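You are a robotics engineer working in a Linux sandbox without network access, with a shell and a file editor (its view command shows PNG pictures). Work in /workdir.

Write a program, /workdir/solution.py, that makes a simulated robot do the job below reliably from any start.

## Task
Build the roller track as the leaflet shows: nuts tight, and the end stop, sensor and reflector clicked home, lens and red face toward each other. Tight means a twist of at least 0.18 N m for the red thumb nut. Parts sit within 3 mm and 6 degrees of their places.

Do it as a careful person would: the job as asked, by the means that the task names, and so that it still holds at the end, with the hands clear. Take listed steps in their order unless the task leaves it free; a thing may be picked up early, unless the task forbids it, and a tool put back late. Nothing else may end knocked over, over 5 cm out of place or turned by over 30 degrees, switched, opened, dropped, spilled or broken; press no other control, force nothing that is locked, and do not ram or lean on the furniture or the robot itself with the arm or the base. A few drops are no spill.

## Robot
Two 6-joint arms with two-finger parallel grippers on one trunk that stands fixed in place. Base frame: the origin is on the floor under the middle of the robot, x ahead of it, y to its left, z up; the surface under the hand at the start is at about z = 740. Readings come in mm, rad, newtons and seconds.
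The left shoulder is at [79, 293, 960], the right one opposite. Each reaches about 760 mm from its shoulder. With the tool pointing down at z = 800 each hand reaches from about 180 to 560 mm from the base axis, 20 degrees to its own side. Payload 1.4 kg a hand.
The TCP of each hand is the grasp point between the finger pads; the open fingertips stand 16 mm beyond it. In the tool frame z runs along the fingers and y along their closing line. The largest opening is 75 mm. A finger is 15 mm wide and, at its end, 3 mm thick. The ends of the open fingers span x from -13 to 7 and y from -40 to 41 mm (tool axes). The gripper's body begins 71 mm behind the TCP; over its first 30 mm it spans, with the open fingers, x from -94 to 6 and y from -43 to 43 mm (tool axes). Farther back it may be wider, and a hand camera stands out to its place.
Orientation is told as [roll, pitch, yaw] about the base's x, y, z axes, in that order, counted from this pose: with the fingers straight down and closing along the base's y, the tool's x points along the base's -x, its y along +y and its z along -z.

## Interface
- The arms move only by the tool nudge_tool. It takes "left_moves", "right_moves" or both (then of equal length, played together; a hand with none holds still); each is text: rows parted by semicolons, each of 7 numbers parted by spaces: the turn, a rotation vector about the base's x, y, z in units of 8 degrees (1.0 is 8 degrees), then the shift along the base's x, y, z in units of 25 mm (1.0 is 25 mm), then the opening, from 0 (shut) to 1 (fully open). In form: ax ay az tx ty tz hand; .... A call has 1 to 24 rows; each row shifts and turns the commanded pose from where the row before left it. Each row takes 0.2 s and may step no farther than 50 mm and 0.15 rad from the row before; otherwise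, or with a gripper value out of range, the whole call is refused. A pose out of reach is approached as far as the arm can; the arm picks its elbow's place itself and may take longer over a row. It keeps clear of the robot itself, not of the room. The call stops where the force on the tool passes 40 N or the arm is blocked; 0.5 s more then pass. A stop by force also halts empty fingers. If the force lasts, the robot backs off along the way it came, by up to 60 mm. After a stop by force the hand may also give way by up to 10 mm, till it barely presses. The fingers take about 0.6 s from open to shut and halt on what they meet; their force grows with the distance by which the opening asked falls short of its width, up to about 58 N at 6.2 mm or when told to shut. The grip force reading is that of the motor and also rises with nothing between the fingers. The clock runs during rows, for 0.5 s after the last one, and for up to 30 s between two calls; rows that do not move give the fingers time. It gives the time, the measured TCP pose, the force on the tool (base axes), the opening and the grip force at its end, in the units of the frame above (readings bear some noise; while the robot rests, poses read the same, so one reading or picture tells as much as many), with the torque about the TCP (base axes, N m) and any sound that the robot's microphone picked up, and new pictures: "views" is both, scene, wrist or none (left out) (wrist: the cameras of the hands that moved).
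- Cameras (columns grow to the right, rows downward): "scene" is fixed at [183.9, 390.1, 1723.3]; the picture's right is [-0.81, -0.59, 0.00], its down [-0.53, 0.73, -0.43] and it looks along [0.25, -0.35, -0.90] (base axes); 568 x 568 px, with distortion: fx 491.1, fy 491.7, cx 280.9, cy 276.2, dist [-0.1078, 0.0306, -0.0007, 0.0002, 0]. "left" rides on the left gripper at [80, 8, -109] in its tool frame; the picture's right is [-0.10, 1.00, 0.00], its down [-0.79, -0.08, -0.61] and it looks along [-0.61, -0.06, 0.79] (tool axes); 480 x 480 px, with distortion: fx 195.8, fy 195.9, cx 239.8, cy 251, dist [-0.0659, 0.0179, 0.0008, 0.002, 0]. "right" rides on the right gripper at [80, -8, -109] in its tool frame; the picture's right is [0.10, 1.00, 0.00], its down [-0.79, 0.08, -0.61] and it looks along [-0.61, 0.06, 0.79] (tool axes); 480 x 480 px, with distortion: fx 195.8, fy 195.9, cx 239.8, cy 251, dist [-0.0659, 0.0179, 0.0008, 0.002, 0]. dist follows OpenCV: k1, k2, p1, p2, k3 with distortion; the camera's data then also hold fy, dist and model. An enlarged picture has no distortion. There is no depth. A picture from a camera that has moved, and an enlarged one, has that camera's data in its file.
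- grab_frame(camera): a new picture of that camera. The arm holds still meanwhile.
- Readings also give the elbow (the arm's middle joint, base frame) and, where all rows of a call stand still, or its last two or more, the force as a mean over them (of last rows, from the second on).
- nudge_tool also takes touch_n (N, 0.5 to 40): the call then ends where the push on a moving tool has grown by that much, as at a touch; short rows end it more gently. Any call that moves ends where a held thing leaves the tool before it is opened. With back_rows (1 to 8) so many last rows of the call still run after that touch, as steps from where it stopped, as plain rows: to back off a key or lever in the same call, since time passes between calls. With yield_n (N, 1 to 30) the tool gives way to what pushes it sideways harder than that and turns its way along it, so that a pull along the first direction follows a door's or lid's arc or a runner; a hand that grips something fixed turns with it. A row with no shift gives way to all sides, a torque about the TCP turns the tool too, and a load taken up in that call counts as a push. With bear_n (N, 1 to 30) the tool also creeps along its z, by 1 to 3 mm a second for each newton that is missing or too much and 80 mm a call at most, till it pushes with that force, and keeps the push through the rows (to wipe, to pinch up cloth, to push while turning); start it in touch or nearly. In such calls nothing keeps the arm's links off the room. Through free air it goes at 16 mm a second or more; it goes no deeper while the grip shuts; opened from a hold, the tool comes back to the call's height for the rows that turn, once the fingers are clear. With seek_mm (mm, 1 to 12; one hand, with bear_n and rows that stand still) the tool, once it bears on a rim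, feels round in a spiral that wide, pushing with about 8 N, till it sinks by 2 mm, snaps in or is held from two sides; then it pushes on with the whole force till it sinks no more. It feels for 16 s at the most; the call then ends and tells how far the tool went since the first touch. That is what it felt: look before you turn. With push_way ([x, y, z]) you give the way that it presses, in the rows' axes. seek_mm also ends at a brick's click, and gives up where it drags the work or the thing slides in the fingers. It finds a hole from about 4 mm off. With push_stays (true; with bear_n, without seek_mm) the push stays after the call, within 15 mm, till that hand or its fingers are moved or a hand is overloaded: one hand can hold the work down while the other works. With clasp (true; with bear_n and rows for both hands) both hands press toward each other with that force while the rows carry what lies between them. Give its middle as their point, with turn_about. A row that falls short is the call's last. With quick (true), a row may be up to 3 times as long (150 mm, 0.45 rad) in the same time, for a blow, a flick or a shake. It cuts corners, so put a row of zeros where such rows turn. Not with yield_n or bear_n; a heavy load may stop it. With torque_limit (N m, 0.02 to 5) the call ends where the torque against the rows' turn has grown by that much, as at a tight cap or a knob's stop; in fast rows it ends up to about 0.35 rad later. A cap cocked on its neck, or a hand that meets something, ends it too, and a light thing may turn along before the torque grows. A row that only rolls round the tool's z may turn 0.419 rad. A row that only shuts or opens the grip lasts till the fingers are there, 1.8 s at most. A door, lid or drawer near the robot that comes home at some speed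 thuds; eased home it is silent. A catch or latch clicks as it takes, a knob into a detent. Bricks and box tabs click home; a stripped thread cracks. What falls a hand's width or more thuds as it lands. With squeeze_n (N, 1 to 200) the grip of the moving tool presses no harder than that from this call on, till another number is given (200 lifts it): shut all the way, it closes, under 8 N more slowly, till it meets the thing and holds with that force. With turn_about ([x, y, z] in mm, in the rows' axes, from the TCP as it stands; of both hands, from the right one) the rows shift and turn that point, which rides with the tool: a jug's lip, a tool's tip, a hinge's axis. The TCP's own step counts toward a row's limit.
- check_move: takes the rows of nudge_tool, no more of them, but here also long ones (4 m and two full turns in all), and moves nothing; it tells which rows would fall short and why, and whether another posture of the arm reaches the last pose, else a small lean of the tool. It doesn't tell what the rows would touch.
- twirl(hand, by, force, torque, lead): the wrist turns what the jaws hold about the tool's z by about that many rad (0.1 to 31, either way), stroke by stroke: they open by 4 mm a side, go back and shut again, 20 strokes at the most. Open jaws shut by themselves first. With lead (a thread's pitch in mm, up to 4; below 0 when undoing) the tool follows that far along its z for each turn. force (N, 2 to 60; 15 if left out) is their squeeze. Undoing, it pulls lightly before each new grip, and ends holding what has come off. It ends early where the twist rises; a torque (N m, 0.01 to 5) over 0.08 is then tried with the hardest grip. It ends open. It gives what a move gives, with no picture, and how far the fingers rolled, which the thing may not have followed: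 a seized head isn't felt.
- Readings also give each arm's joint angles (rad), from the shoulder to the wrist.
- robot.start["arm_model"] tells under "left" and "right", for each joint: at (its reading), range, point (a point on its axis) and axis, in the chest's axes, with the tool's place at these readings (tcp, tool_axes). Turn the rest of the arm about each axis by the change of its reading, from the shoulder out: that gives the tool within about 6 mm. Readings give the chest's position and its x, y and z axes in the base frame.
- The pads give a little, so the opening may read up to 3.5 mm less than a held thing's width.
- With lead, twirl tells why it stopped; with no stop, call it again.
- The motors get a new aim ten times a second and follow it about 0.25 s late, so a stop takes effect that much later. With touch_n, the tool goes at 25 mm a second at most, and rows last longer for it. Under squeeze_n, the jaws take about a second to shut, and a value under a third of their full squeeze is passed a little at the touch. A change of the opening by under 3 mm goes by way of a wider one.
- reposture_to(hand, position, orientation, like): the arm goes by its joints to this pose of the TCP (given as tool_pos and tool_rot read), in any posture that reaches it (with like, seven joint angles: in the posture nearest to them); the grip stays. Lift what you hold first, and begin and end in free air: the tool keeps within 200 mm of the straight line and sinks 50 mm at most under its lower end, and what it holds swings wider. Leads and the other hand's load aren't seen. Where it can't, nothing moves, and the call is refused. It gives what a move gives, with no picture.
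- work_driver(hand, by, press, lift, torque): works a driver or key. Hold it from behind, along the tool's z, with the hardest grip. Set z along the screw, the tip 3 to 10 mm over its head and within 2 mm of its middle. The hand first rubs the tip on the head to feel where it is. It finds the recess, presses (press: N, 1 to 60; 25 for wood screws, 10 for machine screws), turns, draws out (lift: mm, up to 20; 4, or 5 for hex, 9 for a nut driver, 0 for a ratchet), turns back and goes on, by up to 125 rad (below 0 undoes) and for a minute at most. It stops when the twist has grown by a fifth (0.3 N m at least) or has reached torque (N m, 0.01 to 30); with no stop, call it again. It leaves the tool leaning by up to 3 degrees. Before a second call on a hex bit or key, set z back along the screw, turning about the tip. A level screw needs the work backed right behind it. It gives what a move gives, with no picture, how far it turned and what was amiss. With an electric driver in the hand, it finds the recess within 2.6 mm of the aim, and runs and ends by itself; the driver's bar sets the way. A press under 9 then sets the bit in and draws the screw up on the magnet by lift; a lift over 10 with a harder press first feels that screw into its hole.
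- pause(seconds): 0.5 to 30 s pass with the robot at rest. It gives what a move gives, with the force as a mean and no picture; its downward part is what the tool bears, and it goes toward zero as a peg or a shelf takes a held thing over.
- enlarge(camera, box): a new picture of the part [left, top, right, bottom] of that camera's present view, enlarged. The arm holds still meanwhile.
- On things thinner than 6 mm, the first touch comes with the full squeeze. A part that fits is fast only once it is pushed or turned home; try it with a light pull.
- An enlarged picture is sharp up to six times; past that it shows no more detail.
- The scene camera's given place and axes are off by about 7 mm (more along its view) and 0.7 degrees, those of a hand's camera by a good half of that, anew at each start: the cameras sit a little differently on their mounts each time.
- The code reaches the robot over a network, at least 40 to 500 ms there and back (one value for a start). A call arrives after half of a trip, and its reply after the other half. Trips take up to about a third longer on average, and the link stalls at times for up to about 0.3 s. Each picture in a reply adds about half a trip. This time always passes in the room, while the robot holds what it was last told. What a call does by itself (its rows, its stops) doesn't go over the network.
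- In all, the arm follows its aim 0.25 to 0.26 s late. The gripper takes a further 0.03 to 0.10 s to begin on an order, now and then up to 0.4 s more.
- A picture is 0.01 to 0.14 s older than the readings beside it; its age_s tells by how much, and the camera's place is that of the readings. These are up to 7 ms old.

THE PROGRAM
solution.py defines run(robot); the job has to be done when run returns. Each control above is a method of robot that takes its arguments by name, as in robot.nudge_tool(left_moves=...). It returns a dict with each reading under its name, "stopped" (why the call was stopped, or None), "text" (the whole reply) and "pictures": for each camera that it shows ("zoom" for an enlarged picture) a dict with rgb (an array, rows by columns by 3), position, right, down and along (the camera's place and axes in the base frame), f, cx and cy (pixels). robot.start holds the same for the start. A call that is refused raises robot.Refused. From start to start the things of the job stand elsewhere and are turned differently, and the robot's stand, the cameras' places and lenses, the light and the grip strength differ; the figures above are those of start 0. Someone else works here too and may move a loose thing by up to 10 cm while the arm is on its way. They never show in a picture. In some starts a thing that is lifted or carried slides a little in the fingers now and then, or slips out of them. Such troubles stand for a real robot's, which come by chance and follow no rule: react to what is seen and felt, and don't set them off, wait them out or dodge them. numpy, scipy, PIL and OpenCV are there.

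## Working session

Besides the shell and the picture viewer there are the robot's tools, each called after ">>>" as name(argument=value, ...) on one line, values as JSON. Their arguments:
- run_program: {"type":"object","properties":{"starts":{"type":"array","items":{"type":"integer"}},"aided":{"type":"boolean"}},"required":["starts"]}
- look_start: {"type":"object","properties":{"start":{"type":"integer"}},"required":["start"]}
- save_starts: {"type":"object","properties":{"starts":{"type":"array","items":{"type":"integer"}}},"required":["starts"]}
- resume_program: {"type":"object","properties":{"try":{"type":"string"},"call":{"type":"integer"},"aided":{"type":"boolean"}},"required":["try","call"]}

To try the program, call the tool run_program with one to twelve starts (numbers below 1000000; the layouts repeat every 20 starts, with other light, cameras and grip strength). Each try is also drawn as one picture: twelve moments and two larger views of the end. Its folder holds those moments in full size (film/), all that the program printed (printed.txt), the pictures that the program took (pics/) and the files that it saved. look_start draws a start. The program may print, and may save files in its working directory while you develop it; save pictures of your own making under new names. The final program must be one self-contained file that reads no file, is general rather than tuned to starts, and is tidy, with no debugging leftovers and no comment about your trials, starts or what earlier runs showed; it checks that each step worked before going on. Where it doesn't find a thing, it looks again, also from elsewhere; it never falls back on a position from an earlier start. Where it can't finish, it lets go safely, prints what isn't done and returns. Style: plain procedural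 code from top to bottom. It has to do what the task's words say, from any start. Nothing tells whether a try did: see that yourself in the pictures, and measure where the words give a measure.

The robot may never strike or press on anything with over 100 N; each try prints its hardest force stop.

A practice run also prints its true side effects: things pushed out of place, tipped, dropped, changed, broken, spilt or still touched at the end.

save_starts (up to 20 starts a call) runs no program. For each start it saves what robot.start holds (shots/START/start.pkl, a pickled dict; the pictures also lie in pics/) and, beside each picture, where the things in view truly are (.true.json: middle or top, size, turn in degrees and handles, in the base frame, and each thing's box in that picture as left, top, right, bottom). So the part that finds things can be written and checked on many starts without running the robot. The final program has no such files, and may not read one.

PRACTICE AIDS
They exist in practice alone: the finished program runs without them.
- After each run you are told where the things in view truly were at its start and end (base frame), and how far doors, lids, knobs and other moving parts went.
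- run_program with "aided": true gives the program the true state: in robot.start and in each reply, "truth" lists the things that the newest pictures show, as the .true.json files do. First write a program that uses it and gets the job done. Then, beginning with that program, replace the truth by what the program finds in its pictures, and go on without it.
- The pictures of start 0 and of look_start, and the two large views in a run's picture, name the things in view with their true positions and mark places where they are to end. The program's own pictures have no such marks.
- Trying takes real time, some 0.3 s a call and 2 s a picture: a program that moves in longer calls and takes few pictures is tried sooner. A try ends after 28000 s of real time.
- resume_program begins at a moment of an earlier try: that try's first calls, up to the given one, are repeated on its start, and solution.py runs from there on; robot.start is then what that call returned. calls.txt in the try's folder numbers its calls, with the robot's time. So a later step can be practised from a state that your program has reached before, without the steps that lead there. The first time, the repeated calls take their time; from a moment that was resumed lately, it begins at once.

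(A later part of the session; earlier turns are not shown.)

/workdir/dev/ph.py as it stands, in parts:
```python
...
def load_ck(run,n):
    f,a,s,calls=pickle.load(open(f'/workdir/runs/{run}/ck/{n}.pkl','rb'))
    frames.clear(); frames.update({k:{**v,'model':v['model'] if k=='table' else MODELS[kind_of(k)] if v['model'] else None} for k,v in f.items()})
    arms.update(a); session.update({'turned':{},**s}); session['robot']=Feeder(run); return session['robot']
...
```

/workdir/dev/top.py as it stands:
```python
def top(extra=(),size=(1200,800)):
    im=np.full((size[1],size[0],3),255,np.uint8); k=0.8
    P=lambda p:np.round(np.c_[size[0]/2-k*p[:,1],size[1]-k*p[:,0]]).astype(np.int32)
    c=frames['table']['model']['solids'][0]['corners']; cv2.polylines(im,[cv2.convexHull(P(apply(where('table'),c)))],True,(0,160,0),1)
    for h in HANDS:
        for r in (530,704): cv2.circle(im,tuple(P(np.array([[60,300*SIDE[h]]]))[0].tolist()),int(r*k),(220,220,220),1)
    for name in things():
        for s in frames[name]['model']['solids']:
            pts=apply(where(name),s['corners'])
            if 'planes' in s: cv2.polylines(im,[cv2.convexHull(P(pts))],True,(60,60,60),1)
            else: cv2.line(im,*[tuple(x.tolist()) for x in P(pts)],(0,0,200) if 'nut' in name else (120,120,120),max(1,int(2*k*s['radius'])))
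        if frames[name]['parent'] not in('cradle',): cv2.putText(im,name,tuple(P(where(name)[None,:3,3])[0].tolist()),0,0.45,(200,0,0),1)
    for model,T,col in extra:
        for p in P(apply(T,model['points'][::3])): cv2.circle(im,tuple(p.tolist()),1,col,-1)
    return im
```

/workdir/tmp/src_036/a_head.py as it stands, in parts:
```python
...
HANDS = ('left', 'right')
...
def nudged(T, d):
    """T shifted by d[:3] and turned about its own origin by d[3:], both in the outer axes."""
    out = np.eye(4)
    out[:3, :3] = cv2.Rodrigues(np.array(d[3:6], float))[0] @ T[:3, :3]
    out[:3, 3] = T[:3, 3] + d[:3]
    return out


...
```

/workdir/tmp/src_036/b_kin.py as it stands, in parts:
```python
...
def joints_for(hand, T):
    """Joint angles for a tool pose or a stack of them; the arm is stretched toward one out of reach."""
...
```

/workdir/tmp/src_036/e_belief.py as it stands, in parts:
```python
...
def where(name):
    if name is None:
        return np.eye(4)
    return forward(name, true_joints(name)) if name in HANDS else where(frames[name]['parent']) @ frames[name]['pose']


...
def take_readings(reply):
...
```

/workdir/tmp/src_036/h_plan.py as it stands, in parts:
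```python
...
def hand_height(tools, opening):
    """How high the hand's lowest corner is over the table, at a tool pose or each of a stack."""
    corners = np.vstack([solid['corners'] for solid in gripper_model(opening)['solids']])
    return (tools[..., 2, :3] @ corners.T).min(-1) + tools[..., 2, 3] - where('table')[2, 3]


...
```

```bash
cd /workdir && cat > dev/t102.py <<'E'
# how low hand + held thing get on the crossing legs of all travels in runs
import sys
exec(open('/workdir/dev/ph.py').read())
RUN,CK,A,B=sys.argv[1:5]
fd=load_ck(RUN,int(CK))
for c in range(int(CK)+1,int(B)):
    if c not in fd.rec: continue
    k,kw,r=fd.rec[c]
    if k!='nudge_tool': continue
    before={h:where(h) for h in HANDS}; take_readings(r)
    if c<int(A): continue
    for h in HANDS:
        if h+'_moves' not in kw: continue
        T=before[h]
        for i,row in enumerate(kw[h+'_moves'].split(';')):
            row=np.array(row.split(),float); T=nudged(T,np.r_[25*row[3:6],np.radians(8*row[:3])])
            print(c,h,i,T[:3,3].round(),'z',T[:3,2].round(2),'y',T[:3,1].round(2),'low %.0f'%(hand_height(T,22)),joints_for(h,T).round(2))
E
python dev/t102.py 036_start111 1202 1366 1370; grep -n "def gripper_model" -A22 src/c_models.py
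```

```text
1366 right 0 [340. -13. 781.] z [ 0.23 -0.55 -0.81] y [-0.97 -0.11 -0.2 ] low 24 [ 1.04  1.26  0.88  1.41  2.06 -0.48]
1366 right 1 [340. -13. 787.] z [ 0.23 -0.55 -0.81] y [-0.97 -0.11 -0.2 ] low 29 [ 1.04  1.25  0.88  1.42  2.06 -0.48]
1366 right 2 [340. -13. 792.] z [ 0.23 -0.55 -0.81] y [-0.97 -0.11 -0.2 ] low 35 [ 1.04  1.24  0.88  1.44  2.06 -0.48]
1366 right 3 [340. -13. 797.] z [ 0.23 -0.55 -0.81] y [-0.97 -0.11 -0.2 ] low 40 [ 1.04  1.23  0.88  1.45  2.06 -0.48]
1366 right 4 [342.  -9. 804.] z [ 0.24 -0.53 -0.81] y [-0.97 -0.11 -0.21] low 46 [ 1.04  1.22  0.86  1.46  2.06 -0.48]
1366 right 5 [342.  -9. 806.] z [ 0.24 -0.53 -0.81] y [-0.97 -0.11 -0.21] low 49 [ 1.04  1.22  0.86  1.46  2.06 -0.48]
1366 right 6 [342.  -9. 806.] z [ 0.24 -0.53 -0.81] y [-0.97 -0.11 -0.21] low 49 [ 1.04  1.22  0.86  1.46  2.06 -0.48]
1368 right 0 [338. -13. 788.] z [ 0.24 -0.54 -0.81] y [-0.97 -0.11 -0.22] low 31 [ 1.05  1.23  0.92  1.4   2.07 -0.46]
1368 right 1 [335. -17. 807.] z [ 0.26 -0.53 -0.8 ] y [-0.97 -0.11 -0.24] low 49 [ 1.05  1.15  1.    1.39  2.08 -0.46]
1368 right 2 [328. -26. 829.] z [ 0.25 -0.55 -0.8 ] y [-0.97 -0.11 -0.23] low 71 [ 1.06  1.07  1.07  1.41  2.08 -0.45]
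1368 right 3 [323. -32. 849.] z [ 0.26 -0.54 -0.8 ] y [-0.96 -0.11 -0.24] low 92 [ 1.06  0.99  1.13  1.42  2.09 -0.44]
1368 right 4 [318. -37. 872.] z [ 0.27 -0.53 -0.8 ] y [-0.96 -0.11 -0.25] low 114 [ 1.07  0.92  1.18  1.44  2.09 -0.44]
1368 right 5 [327. -43. 866.] z [ 0.22 -0.47 -0.85] y [-0.97 -0.01 -0.24] low 108 [ 1.01  0.88  1.21  1.37  2.02 -0.44]
1368 right 6 [337. -49. 857.] z [ 0.17 -0.42 -0.89] y [-0.98  0.05 -0.21] low 99 [ 0.96  0.86  1.25  1.3   1.96 -0.46]
1368 right 7 [347. -54. 849.] z [ 0.13 -0.36 -0.92] y [-0.97  0.13 -0.19] low 91 [ 0.9   0.84  1.28  1.24  1.9  -0.47]
1368 right 8 [357. -59. 842.] z [ 0.1  -0.29 -0.95] y [-0.96  0.21 -0.16] low 84 [ 0.85  0.82  1.31  1.17  1.84 -0.47]
1368 right 9 [369. -64. 836.] z [ 0.08 -0.21 -0.97] y [-0.95  0.28 -0.14] low 79 [ 0.79  0.79  1.35  1.1   1.78 -0.47]
1368 right 10 [381. -69. 831.] z [ 0.07 -0.13 -0.99] y [-0.93  0.34 -0.11] low 74 [ 0.73  0.77  1.38  1.03  1.71 -0.48]
1368 right 11 [394. -75. 827.] z [ 0.06 -0.05 -1.  ] y [-0.91  0.4  -0.08] low 71 [ 0.68  0.75  1.42  0.96  1.65 -0.48]
1368 right 12 [407. -81. 824.] z [ 0.07  0.03 -1.  ] y [-0.89  0.45 -0.05] low 69 [ 0.62  0.72  1.46  0.88  1.58 -0.49]
1368 right 13 [421. -89. 824.] z [ 0.09  0.12 -0.99] y [-0.87  0.5  -0.02] low 68 [ 0.56  0.7   1.5   0.81  1.52 -0.49]
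1368 right 14 [436. -97. 824.] z [ 0.12  0.2  -0.97] y [-0.84  0.54  0.01] low 69 [ 0.5   0.67  1.54  0.73  1.45 -0.49]
1368 right 15 [ 451. -107.  827.] z [ 0.15  0.28 -0.95] y [-0.82  0.57  0.04] low 71 [ 0.43  0.65  1.58  0.65  1.38 -0.5 ]
1368 right 16 [ 466. -119.  831.] z [ 0.2   0.36 -0.91] y [-0.8   0.6   0.06] low 74 [ 0.37  0.62  1.62  0.57  1.31 -0.5 ]
1368 right 17 [ 481. -133.  837.] z [ 0.25  0.43 -0.87] y [-0.78  0.62  0.08] low 80 [ 0.3   0.59  1.67  0.49  1.23 -0.51]
1368 right 18 [ 495. -148.  844.] z [ 0.31  0.49 -0.82] y [-0.76  0.64  0.09] low 88 [ 0.23  0.56  1.71  0.4   1.16 -0.51]
1368 right 19 [ 508. -166.  854.] z [ 0.37  0.54 -0.76] y [-0.75  0.65  0.1 ] low 98 [ 0.16  0.53  1.76  0.31  1.08 -0.52]
1368 right 20 [ 519. -187.  865.] z [ 0.43  0.58 -0.69] y [-0.74  0.66  0.1 ] low 110 [ 0.09  0.5   1.8   0.22  1.   -0.52]
1368 right 21 [ 528. -209.  878.] z [ 0.49  0.62 -0.61] y [-0.74  0.67  0.09] low 120 [ 0.01  0.47  1.85  0.13  0.91 -0.53]
1368 right 22 [ 533. -233.  892.] z [ 0.55  0.64 -0.53] y [-0.73  0.68  0.07] low 122 [-0.06  0.44  1.91  0.03  0.83 -0.54]
1368 right 23 [ 535. -259.  907.] z [ 0.6   0.66 -0.45] y [-0.73  0.69  0.04] low 125 [-0.14  0.4   1.96 -0.06  0.74 -0.54]
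1369 right 0 [ 534. -283.  924.] z [ 0.65  0.66 -0.38] y [-0.71  0.7   0.02] low 133 [-0.21  0.37  2.   -0.14  0.67 -0.52]
1369 right 1 [ 531. -301.  925.] z [ 0.67  0.67 -0.32] y [-0.71  0.71 -0.01] low 126 [-0.27  0.37  2.05 -0.25  0.61 -0.53]
1369 right 2 [ 530. -301.  881.] z [ 0.66  0.67 -0.34] y [-0.71  0.71  0.01] low 85 [-0.27  0.47  2.09 -0.36  0.61 -0.53]
1369 right 3 [ 530. -301.  854.] z [ 0.66  0.67 -0.34] y [-0.71  0.71  0.01] low 57 [-0.27  0.55  2.11 -0.46  0.61 -0.53]
1369 right 4 [ 530. -301.  834.] z [ 0.66  0.67 -0.34] y [-0.71  0.71  0.01] low 37 [-0.27  0.61  2.12 -0.53  0.61 -0.53]
1369 right 5 [ 529. -301.  825.] z [ 0.66  0.67 -0.34] y [-0.71  0.71  0.01] low 28 [-0.27  0.64  2.12 -0.56  0.61 -0.53]
1369 right 6 [ 529. -301.  825.] z [ 0.66  0.67 -0.34] y [-0.71  0.71  0.01] low 28 [-0.27  0.64  2.12 -0.56  0.61 -0.53]
202:def gripper_model(opening):
203-    """All of the hand that can run into things."""
204-    model = new_model()
205-    model.update(solids=list(finger_model(opening)['solids']), points=finger_model(opening)['points'])
206-    for side in (-1, 1):
207-        add_box(model, (-72, 7), sorted((side * opening / 2, side * (opening / 2 + 20))), (-71, -45), BLACK)
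208-    add_box(model, (-94, 7), both(46), (-101, -71), BLACK)
209-    add_box(model, (-80, 70), both(30), (-190, -101), BLACK)
210-    add_box(model, both(15, 80), both(22), both(15, -109), BLACK)
211-    return model
212-
213-
214-@lru_cache(maxsize=32)
215-def hand_model(opening):
216-    """A generous outline of the hand, which tells what it hides."""
217-    model = new_model()
218-    for side in (-1, 1):
219-        corners = ((8, -1.5, 18.5), (8, 5, 18.5), (-8, -1.5, 18.5), (-8, 5, 18.5), (9, -1.5, -71), (9, 27, -50),
220-                   (9, 27, -71), (-80, -1.5, -71), (-80, 12, -71))
221-        add_hull(model, [(x, side * (opening / 2 + y), z) for x, y, z in corners], HAND)
222-    add_box(model, (-96, 10), both(56), (-105, -60), HAND, edges=None)
223-    add_tube(model, (-44, 0, -105), (-44, 0, -200), 36, HAND, rings=(), sides=False)
224-    return model
```

```bash
cd /workdir && awk '$1>=1163 && $1<=1213' runs/036_start111/log.txt | grep -e 'fit sensor' -e 'held sensor' -e ' line ' -e pressed | cut -c1-150; echo; for r in runs/036_*; do echo $r; grep -h -e 'fit sensor' -e 'fit reflector' -e 'fit stop' -e 'fit nut' $r/log.txt | grep -v 'slack 0' | cut -c1-110 | head -8; done 2>/dev/null | head -70
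```

```text
1165 2456.3   fit sensor ov519 share 0.90 sup 0.79 n 30 surprise 1.1 slack 0
1165 2456.3 held sensor [12.57 -0.23 69.54] [170.1   0.1 -90.1]
1169 2466.5   fit sensor ov521 share 1.00 sup 1.00 n 10 surprise 0.5 slack 0
1169 2466.5 held sensor [12.87 -0.25 69.06] [170.    0.2 -90.2]
1173 2475.8   fit sensor ov523 share 1.00 sup 1.00 n 10 surprise 0.2 slack 0
1173 2475.8 held sensor [13.02 -0.25 68.91] [169.9   0.2 -90.2]
1174 2475.8   fit sensor ov524 share 0.86 sup 0.65 n 127 surprise 12.2 slack 10
1174 2475.8 line sensor 16.5 [[-15.15, -0.13, -0.31]]
1178 2482.8   fit sensor ov525 share 1.00 sup 1.00 n 9 surprise 8.6 slack 0
1178 2482.8 held sensor [-2.41 -0.87 71.38] [178.    0.6 -89.7]
1179 2482.8   fit sensor ov526 share 0.72 sup 0.46 n 158 surprise 5.4 slack 0
1179 2482.8 line sensor 16.5 [[-4.26, 1.08, -0.69]]
1183 2489.4   fit sensor ov527 share 0.94 sup 0.90 n 16 surprise 6.8 slack 10
1183 2489.4 held sensor [13.2  -0.52 68.94] [169.6   0.7 -89.6]
1184 2489.4   fit sensor ov528 share 0.58 sup 0.56 n 150 surprise 1.8 slack 0
1184 2489.4 line sensor 16.5 [[20.1, -1.17, -1.08]]
1187 2495.2   fit sensor ov529 share 1.00 sup 0.93 n 11 surprise 0.2 slack 0
1187 2495.2 held sensor [13.38 -0.45 68.76] [169.6   0.8 -89.6]
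1188 2495.2   fit sensor ov530 share 0.72 sup 0.44 n 97 surprise 1.0 slack 0
1188 2495.2 line sensor 16.5 [[-0.07, 0.58, -0.36]]
1190 2500.1   fit sensor ov531 share 1.00 sup 0.92 n 9 surprise 0.3 slack 0
1190 2500.1 held sensor [12.78 -0.34 69.89] [169.5   0.7 -89.7]
1191 2500.1   fit sensor ov532 share 0.74 sup 0.68 n 121 surprise 13.2 slack 10
1191 2500.1 pressed sensor [[-16.29, -0.5, 0.14]] 0
1201 2521.6   fit sensor ov534 share 0.80 sup 0.62 n 10 surprise 1.1 slack 0
1201 2521.6 held sensor [-7.58 -0.57 73.12] [-171.1    0.9  -89.2]
1205 2531.5   fit sensor ov536 share 0.78 sup 0.57 n 9 surprise 0.1 slack 0
1205 2531.5 held sensor [-7.59 -0.57 73.09] [-171.1    0.9  -89.2]
1206 2531.5   fit sensor ov537 share 0.71 sup 0.55 n 127 surprise 1.9 slack 0
1206 2531.5 line sensor 16.5 [[-1.43, 0.73, 0.68]]
1208 2535.2   fit sensor ov538 share 0.88 sup 0.58 n 8 surprise 0.1 slack 0
1208 2535.2 held sensor [-8.2  -0.77 71.42] [-169.7    0.9  -89.1]
1209 2535.2   fit sensor ov539 share 0.75 sup 0.58 n 113 surprise 2.4 slack 0
1209 2535.2 line sensor 16.5 [[-0.26, -0.27, 0.34]]
1211 2539.8   fit sensor ov540 share 1.00 sup 0.85 n 11 surprise 4.5 slack 10
1211 2539.8 held sensor [ 3.63 -0.77 62.1 ] [-176.6    1.1  -89.4]
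1212 2539.8   fit sensor ov541 share 0.88 sup 0.66 n 115 surprise 8.2 slack 4
1212 2539.8 pressed sensor [[10.75, -3.23, 5.31]] 0

runs/036_start100
  21   24.9   fit stop ov21 share 0.92 sup 0.84 n 26 surprise 2.9 slack 4
  21   24.9   fit sensor ov80 share 1.00 sup 1.00 n 22 surprise 0.4 slack 4
  21   24.9   fit nut 1 ov83 share 0.71 sup 0.75 n 21 surprise 0.3 slack 4
  21   24.9   fit nut 3 ov92 share 0.80 sup 0.78 n 15 surprise 0.5 slack 4
  21   24.9   fit nut 3 ov94 share 0.83 sup 0.79 n 12 surprise 2.6 slack 4
  21   24.9   fit nut 4 ov98 share 0.87 sup 0.73 n 15 surprise 0.4 slack 4
 859 1295.7   fit nut 4 ov379 share 0.86 sup 0.76 n 14 surprise 1.3 slack 10
1055 1654.9   fit stop ov442 share 0.95 sup 0.85 n 109 surprise 3.0 slack 4
runs/036_start101
  21   26.0   fit stop ov24 share 0.67 sup 0.57 n 30 surprise 0.7 slack 10
  21   26.0   fit nut 1 ov81 share 0.89 sup 0.75 n 27 surprise 0.1 slack 10
  21   26.0   fit nut 1 ov83 share 0.88 sup 0.67 n 25 surprise 0.1 slack 10
  21   26.0   fit nut 3 ov96 share 0.75 sup 0.73 n 12 surprise 0.7 slack 10
  21   26.0   fit nut 4 ov101 share 0.78 sup 0.72 n 23 surprise 0.6 slack 10
runs/036_start102
  21   26.4   fit sensor ov77 share 0.89 sup 0.81 n 57 surprise 8.4 slack 4
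 842 1360.2   fit nut 1 ov387 share 0.80 sup 0.69 n 30 surprise 0.2 slack 4
1121 1806.2   fit reflector ov472 share 1.00 sup 1.00 n 36 surprise 6.0 slack 4
1122 1806.2   fit reflector ov473 share 0.94 sup 0.69 n 66 surprise 10.6 slack 4
runs/036_start103
  21   28.4   fit nut 1 ov83 share 0.65 sup 0.64 n 17 surprise 0.4 slack 10
  21   28.4   fit nut 2 ov89 share 0.82 sup 0.79 n 17 surprise 0.0 slack 10
  21   28.4   fit nut 3 ov93 share 0.65 sup 0.62 n 17 surprise 0.4 slack 10
  21   28.4   fit nut 4 ov99 share 0.70 sup 0.66 n 23 surprise 0.3 slack 10
 436  691.0   fit nut 1 ov271 share 0.85 sup 0.85 n 20 surprise 1.3 slack 4
 721 1156.2   fit nut 2 ov362 share 0.75 sup 0.84 n 12 surprise 0.2 slack 4
1103 1847.2   fit reflector ov466 share 0.86 sup 0.72 n 36 surprise 1.9 slack 4
1108 1851.7   fit reflector ov468 share 0.87 sup 0.72 n 38 surprise 2.9 slack 4
runs/036_start104
  21   27.6   fit nut 2 ov88 share 0.65 sup 0.61 n 17 surprise 0.7 slack 10
  21   27.6   fit nut 3 ov90 share 0.86 sup 0.83 n 21 surprise 0.2 slack 10
  21   27.6   fit nut 4 ov96 share 0.70 sup 0.61 n 30 surprise 5.4 slack 4
1099 1774.7   fit reflector ov460 share 0.94 sup 0.73 n 49 surprise 4.0 slack 4
1117 1794.9   fit reflector ov469 share 0.65 sup 0.51 n 57 surprise 0.3 slack 4
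runs/036_start105
  21   26.7   fit sensor ov78 share 0.81 sup 0.72 n 47 surprise 0.5 slack 4
  21   26.7   fit nut 1 ov84 share 0.82 sup 0.80 n 17 surprise 0.2 slack 4
1036 1695.0   fit reflector ov447 share 0.94 sup 0.89 n 32 surprise 2.6 slack 4
runs/036_start106
runs/036_start107
  21   36.3   fit stop ov20 share 0.87 sup 0.78 n 23 surprise 0.9 slack 10
  21   36.3   fit nut 1 ov82 share 0.82 sup 0.78 n 28 surprise 0.4 slack 4
  21   36.3   fit nut 3 ov91 share 0.73 sup 0.72 n 11 surprise 1.3 slack 10
runs/036_start108
  21   28.8   fit nut 4 ov99 share 0.92 sup 0.62 n 25 surprise 0.1 slack 10
  21   28.8   fit nut 4 ov100 share 0.89 sup 0.78 n 28 surprise 0.2 slack 4
 544  893.0   fit nut 4 ov312 share 0.82 sup 0.82 n 44 surprise 0.3 slack 4
 772 1325.0   fit nut 1 ov368 share 0.90 sup 0.76 n 20 surprise 0.1 slack 10
1041 1804.6   fit reflector ov449 share 0.82 sup 0.74 n 38 surprise 4.6 slack 4
1049 1817.2   fit reflector ov452 share 0.73 sup 0.41 n 129 surprise 9.1 slack 4
1054 1824.4   fit reflector ov455 share 1.00 sup 1.00 n 32 surprise 7.6 slack 4
1061 1831.1   fit reflector ov458 share 0.73 sup 0.52 n 89 surprise 6.6 slack 4
runs/036_start109
 829 1507.6   fit nut 2 ov400 share 0.76 sup 0.64 n 54 surprise 2.3 slack 4
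1086 2019.2   fit reflector ov473 share 0.88 sup 0.74 n 40 surprise 2.5 slack 4
runs/036_start110
  21   29.6   fit stop ov24 share 0.65 sup 0.49 n 26 surprise 1.3 slack 10
  21   29.6   fit sensor ov73 share 0.89 sup 0.83 n 63 surprise 0.8 slack 4
  21   29.6   fit sensor ov76 share 0.91 sup 0.83 n 44 surprise 2.0 slack 4
  21   29.6   fit nut 1 ov82 share 0.75 sup 0.73 n 12 surprise 0.1 slack 4
  21   29.6   fit nut 3 ov88 share 0.74 sup 0.74 n 23 surprise 0.1 slack 4
  21   29.6   fit nut 3 ov90 share 0.90 sup 0.69 n 20 surprise 0.1 slack 10
  21   29.6   fit nut 3 ov91 share 0.73 sup 0.67 n 15 surprise 2.1 slack 4
  21   29.6   fit nut 4 ov96 share 0.88 sup 0.84 n 16 surprise 0.2 slack 4
runs/036_start111
  21   33.4   fit nut 2 ov89 share 0.75 sup 0.72 n 16 surprise 0.2 slack 10
  21   33.4   fit nut 2 ov90 share 0.67 sup 0.65 n 15 surprise 0.4 slack 10
 612 1302.1   fit nut 2 ov360 share 0.90 sup 0.90 n 21 surprise 1.1 slack 4
 842 1768.0   fit nut 1 ov435 share 0.88 sup 0.79 n 17 surprise 0.1 slack 10
```

```bash
cd /workdir && python - <<'E'
import glob,re,numpy as np
free=[];ends=[]
for f in sorted(glob.glob('runs/03[56]_*/log.txt')):
    L=[l.split() for l in open(f) if ' turned nut' in l]
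    by={}
    for l in L: by.setdefault(l[4],[]).append((float(l[5]),float(l[6])))
    s=''
    for n,v in by.items():
        v=np.array(v); fr=v[v[:,0]<5.3*360,1]; free+=list(fr); ends.append(v[-1,0]/360)
        s+=' | %.2f turns max free %.2f last %s'%(v[-1,0]/360,fr.max(),v[-2:,1])
    print(f[5:17],s)
print(np.percentile(free,[1,50,90,99,100]))
E
cat dev/t97.py
```

```text
035_start60/  | 6.14 turns max free 0.13 last [0.38 0.39] | 6.19 turns max free 0.10 last [0.66 0.47] | 6.19 turns max free 0.11 last [0.48 0.65] | 6.19 turns max free 0.10 last [0.56 0.44]
035_start61/  | 6.14 turns max free 0.10 last [0.42 0.55] | 6.21 turns max free 0.11 last [0.67 0.53]
035_start62/  | 6.14 turns max free 0.09 last [0.43 0.48] | 6.19 turns max free 0.11 last [0.57 0.73] | 6.19 turns max free 0.09 last [0.49 0.61] | 6.19 turns max free 0.10 last [0.46 0.5 ]
035_start63/  | 6.19 turns max free 0.11 last [0.44 0.49] | 6.20 turns max free 0.10 last [0.44 0.68] | 6.16 turns max free 0.09 last [0.51 0.58] | 6.19 turns max free 0.10 last [0.52 0.61]
035_start64/ 
035_start67/ 
035_start68/  | 6.19 turns max free 0.09 last [0.62 0.75] | 6.19 turns max free 0.11 last [0.52 0.69]
035_start70/  | 6.14 turns max free 0.08 last [0.42 0.62] | 6.21 turns max free 0.08 last [0.65 0.74] | 6.19 turns max free 0.10 last [0.54 0.44] | 6.19 turns max free 0.10 last [0.59 0.69]
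035_start71/  | 6.20 turns max free 0.12 last [0.66 0.76] | 6.19 turns max free 0.13 last [0.54 0.47] | 6.19 turns max free 0.10 last [0.44 0.7 ] | 6.19 turns max free 0.13 last [0.48 0.62]
035_start75/  | 6.19 turns max free 0.11 last [0.57 0.76] | 6.19 turns max free 0.10 last [0.57 0.63] | 6.14 turns max free 0.10 last [0.46 0.53] | 6.21 turns max free 0.11 last [0.68 0.65]
035_start78/  | 6.14 turns max free 0.11 last [0.37 0.51] | 6.21 turns max free 0.11 last [0.59 0.67] | 6.19 turns max free 0.08 last [0.48 0.62] | 6.12 turns max free 0.11 last [0.42 0.57]
035_start79/ 
036_start100  | 6.14 turns max free 0.13 last [0.37 0.56] | 6.19 turns max free 0.13 last [0.64 0.67] | 6.19 turns max free 0.09 last [0.73 0.82] | 6.19 turns max free 0.11 last [0.58 0.73]
036_start101  | 6.14 turns max free 0.10 last [0.44 0.64] | 6.21 turns max free 0.13 last [0.64 0.48] | 3.99 turns max free 0.10 last [0.08 0.06]
036_start102  | 6.21 turns max free 0.08 last [0.62 0.66] | 6.19 turns max free 0.08 last [0.58 0.72] | 6.19 turns max free 0.07 last [0.49 0.67] | 6.19 turns max free 0.11 last [0.66 0.58]
036_start103  | 6.19 turns max free 0.09 last [0.52 0.68] | 6.19 turns max free 0.10 last [0.48 0.63] | 6.19 turns max free 0.10 last [0.46 0.55] | 6.19 turns max free 0.09 last [0.68 0.66]
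036_start104  | 6.19 turns max free 0.10 last [0.47 0.69] | 6.19 turns max free 0.12 last [0.53 0.76] | 6.19 turns max free 0.11 last [0.64 0.69] | 6.19 turns max free 0.12 last [0.56 0.78]
036_start105  | 6.20 turns max free 0.10 last [0.65 0.63] | 6.19 turns max free 0.09 last [0.56 0.69] | 6.19 turns max free 0.12 last [0.48 0.65] | 6.20 turns max free 0.13 last [0.7 0.8]
036_start106  | 6.19 turns max free 0.09 last [0.64 0.67] | 6.11 turns max free 0.08 last [0.4  0.41] | 6.21 turns max free 0.13 last [0.75 0.76] | 6.21 turns max free 0.11 last [0.66 0.57]
036_start107  | 4.96 turns max free 1.15 last [0.08 1.15]
036_start108  | 6.19 turns max free 0.12 last [0.54 0.77] | 6.19 turns max free 0.10 last [0.65 0.62] | 6.14 turns max free 0.08 last [0.41 0.54] | 6.14 turns max free 0.12 last [0.37 0.49]
036_start109  | 6.19 turns max free 0.10 last [0.45 0.66] | 6.14 turns max free 0.10 last [0.38 0.42] | 6.20 turns max free 0.09 last [0.64 0.95] | 6.19 turns max free 0.12 last [0.58 0.76]
036_start110  | 6.21 turns max free 0.09 last [0.57 0.54] | 6.21 turns max free 0.11 last [0.62 0.58] | 6.19 turns max free 0.10 last [0.59 0.71] | 6.19 turns max free 0.09 last [0.4  0.38]
036_start111  | 6.20 turns max free 0.09 last [0.53 0.69] | 6.19 turns max free 0.11 last [0.53 0.64] | 6.11 turns max free 0.09 last [0.4  0.51] | 6.19 turns max free 0.08 last [0.55 0.63]
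[0.01 0.07 0.1  0.13 1.15]
# dry run of the plan with given wrist offsets:  t97.py OFFSET N...
import sys
OFF=sys.argv[1]; NS=list(map(int,sys.argv[2:])); __name__='x'
exec(open('/workdir/dev/t44.py').read()); exec(open('/workdir/dev/top.py').read())
for n in NS:
    load(n); t=time.time(); MSG.clear(); out=[]
    if OFF!='-':
        for h in HANDS: arms[h]['offsets']=arms[h]['offsets'].copy(); arms[h]['offsets'][3]=float(OFF)
    try: bring_plate()
    except Trouble as e: MSG.append('!!!'+str(e)); setpose('plate',plate_goal()); cv2.imwrite(f'tmp/top_{n}_plate.png',top())
    out.append('plate %s %s %d'%(where('plate')[:2,3].round(),' '.join(m for m in MSG if '!' in m or 'drag' in m),len(MSG))); total=len(MSG)
    for i,(kind,places) in enumerate(leaflet()):
        MSG.clear()
        if kind=='strip' and any(kind_of(x)=='strip' for x in session['fitted']):
            try: gather_nuts()
            except Trouble as e:
                MSG.append('!!!'+str(e))
                for k in list(session['lost']): frames[k]['model']=MODELS[kind_of(k)]; del session['lost'][k]
                cv2.imwrite(f'tmp/top_{n}_gather.png',top())
            for a in arms.values(): a['holds']=None
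            if MSG: out.append('GATHER '+' '.join(MSG)+str([round(reach_to(where(x)[:3,3])) for x in things('nut')])); total+=len(MSG); MSG.clear()
        name=next_part(kind,places[0])
        if kind=='steel' and 1<i-2<4: frames[name].update(parent='plate',pose=places[0]); session['fitted'][name]=places[0]; continue
        before=top(); dry_fit(name,places)
        if kind=='nut' and max(len(turning_range(h,name)) for h in HANDS)<70: MSG.append('!range%d'%(2.5*max(len(turning_range(h,name)) for h in HANDS)))
        m=' '.join(MSG); total+=len(MSG)
        if '!!!' in m: cv2.imwrite(f'tmp/top_{n}_{i}.png',before)
        if len(MSG)>7 or '!' in m or re.search(r'-> \S*/(2.[3-9]|3\.)',m) or os.environ.get('ALL'): out.append(m)
    print('L',n,OFF,'moves',total,'%.0f s'%(time.time()-t),'\n      '.join(out),flush=True)
```

```bash
cd /workdir && for f in runs/0[23]*/log.txt; do grep -E ' (home (stop|sensor|reflector)|FITTED (stop|sensor|reflector))' $f | awk -v f=$f '/FITTED/{ if (last!="") {n++; if (last ~ /False$/) print f, last}; last=""} / home /{last=$0} END{}' ; done | cut -c1-170; echo; cat runs/03[2-6]*/log.txt | grep -E ' home (stop|sensor|reflector)' | awk '{print $4,$5,$NF}' | sort | uniq -c
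```

```text
runs/036_start111/log.txt 1314 2696.8 home sensor 20 [[-0.88, -1.44, 0.6]] [0.4, 1.7, 18.8] False

      1 reflector 10 False
      1 reflector 15 False
      1 reflector 20 False
      1 reflector 6 False
     24 reflector 6 True
      1 sensor 10 False
      1 sensor 15 False
      1 sensor 20 False
      1 sensor 6 False
     24 sensor 6 True
     26 stop 6 True
```

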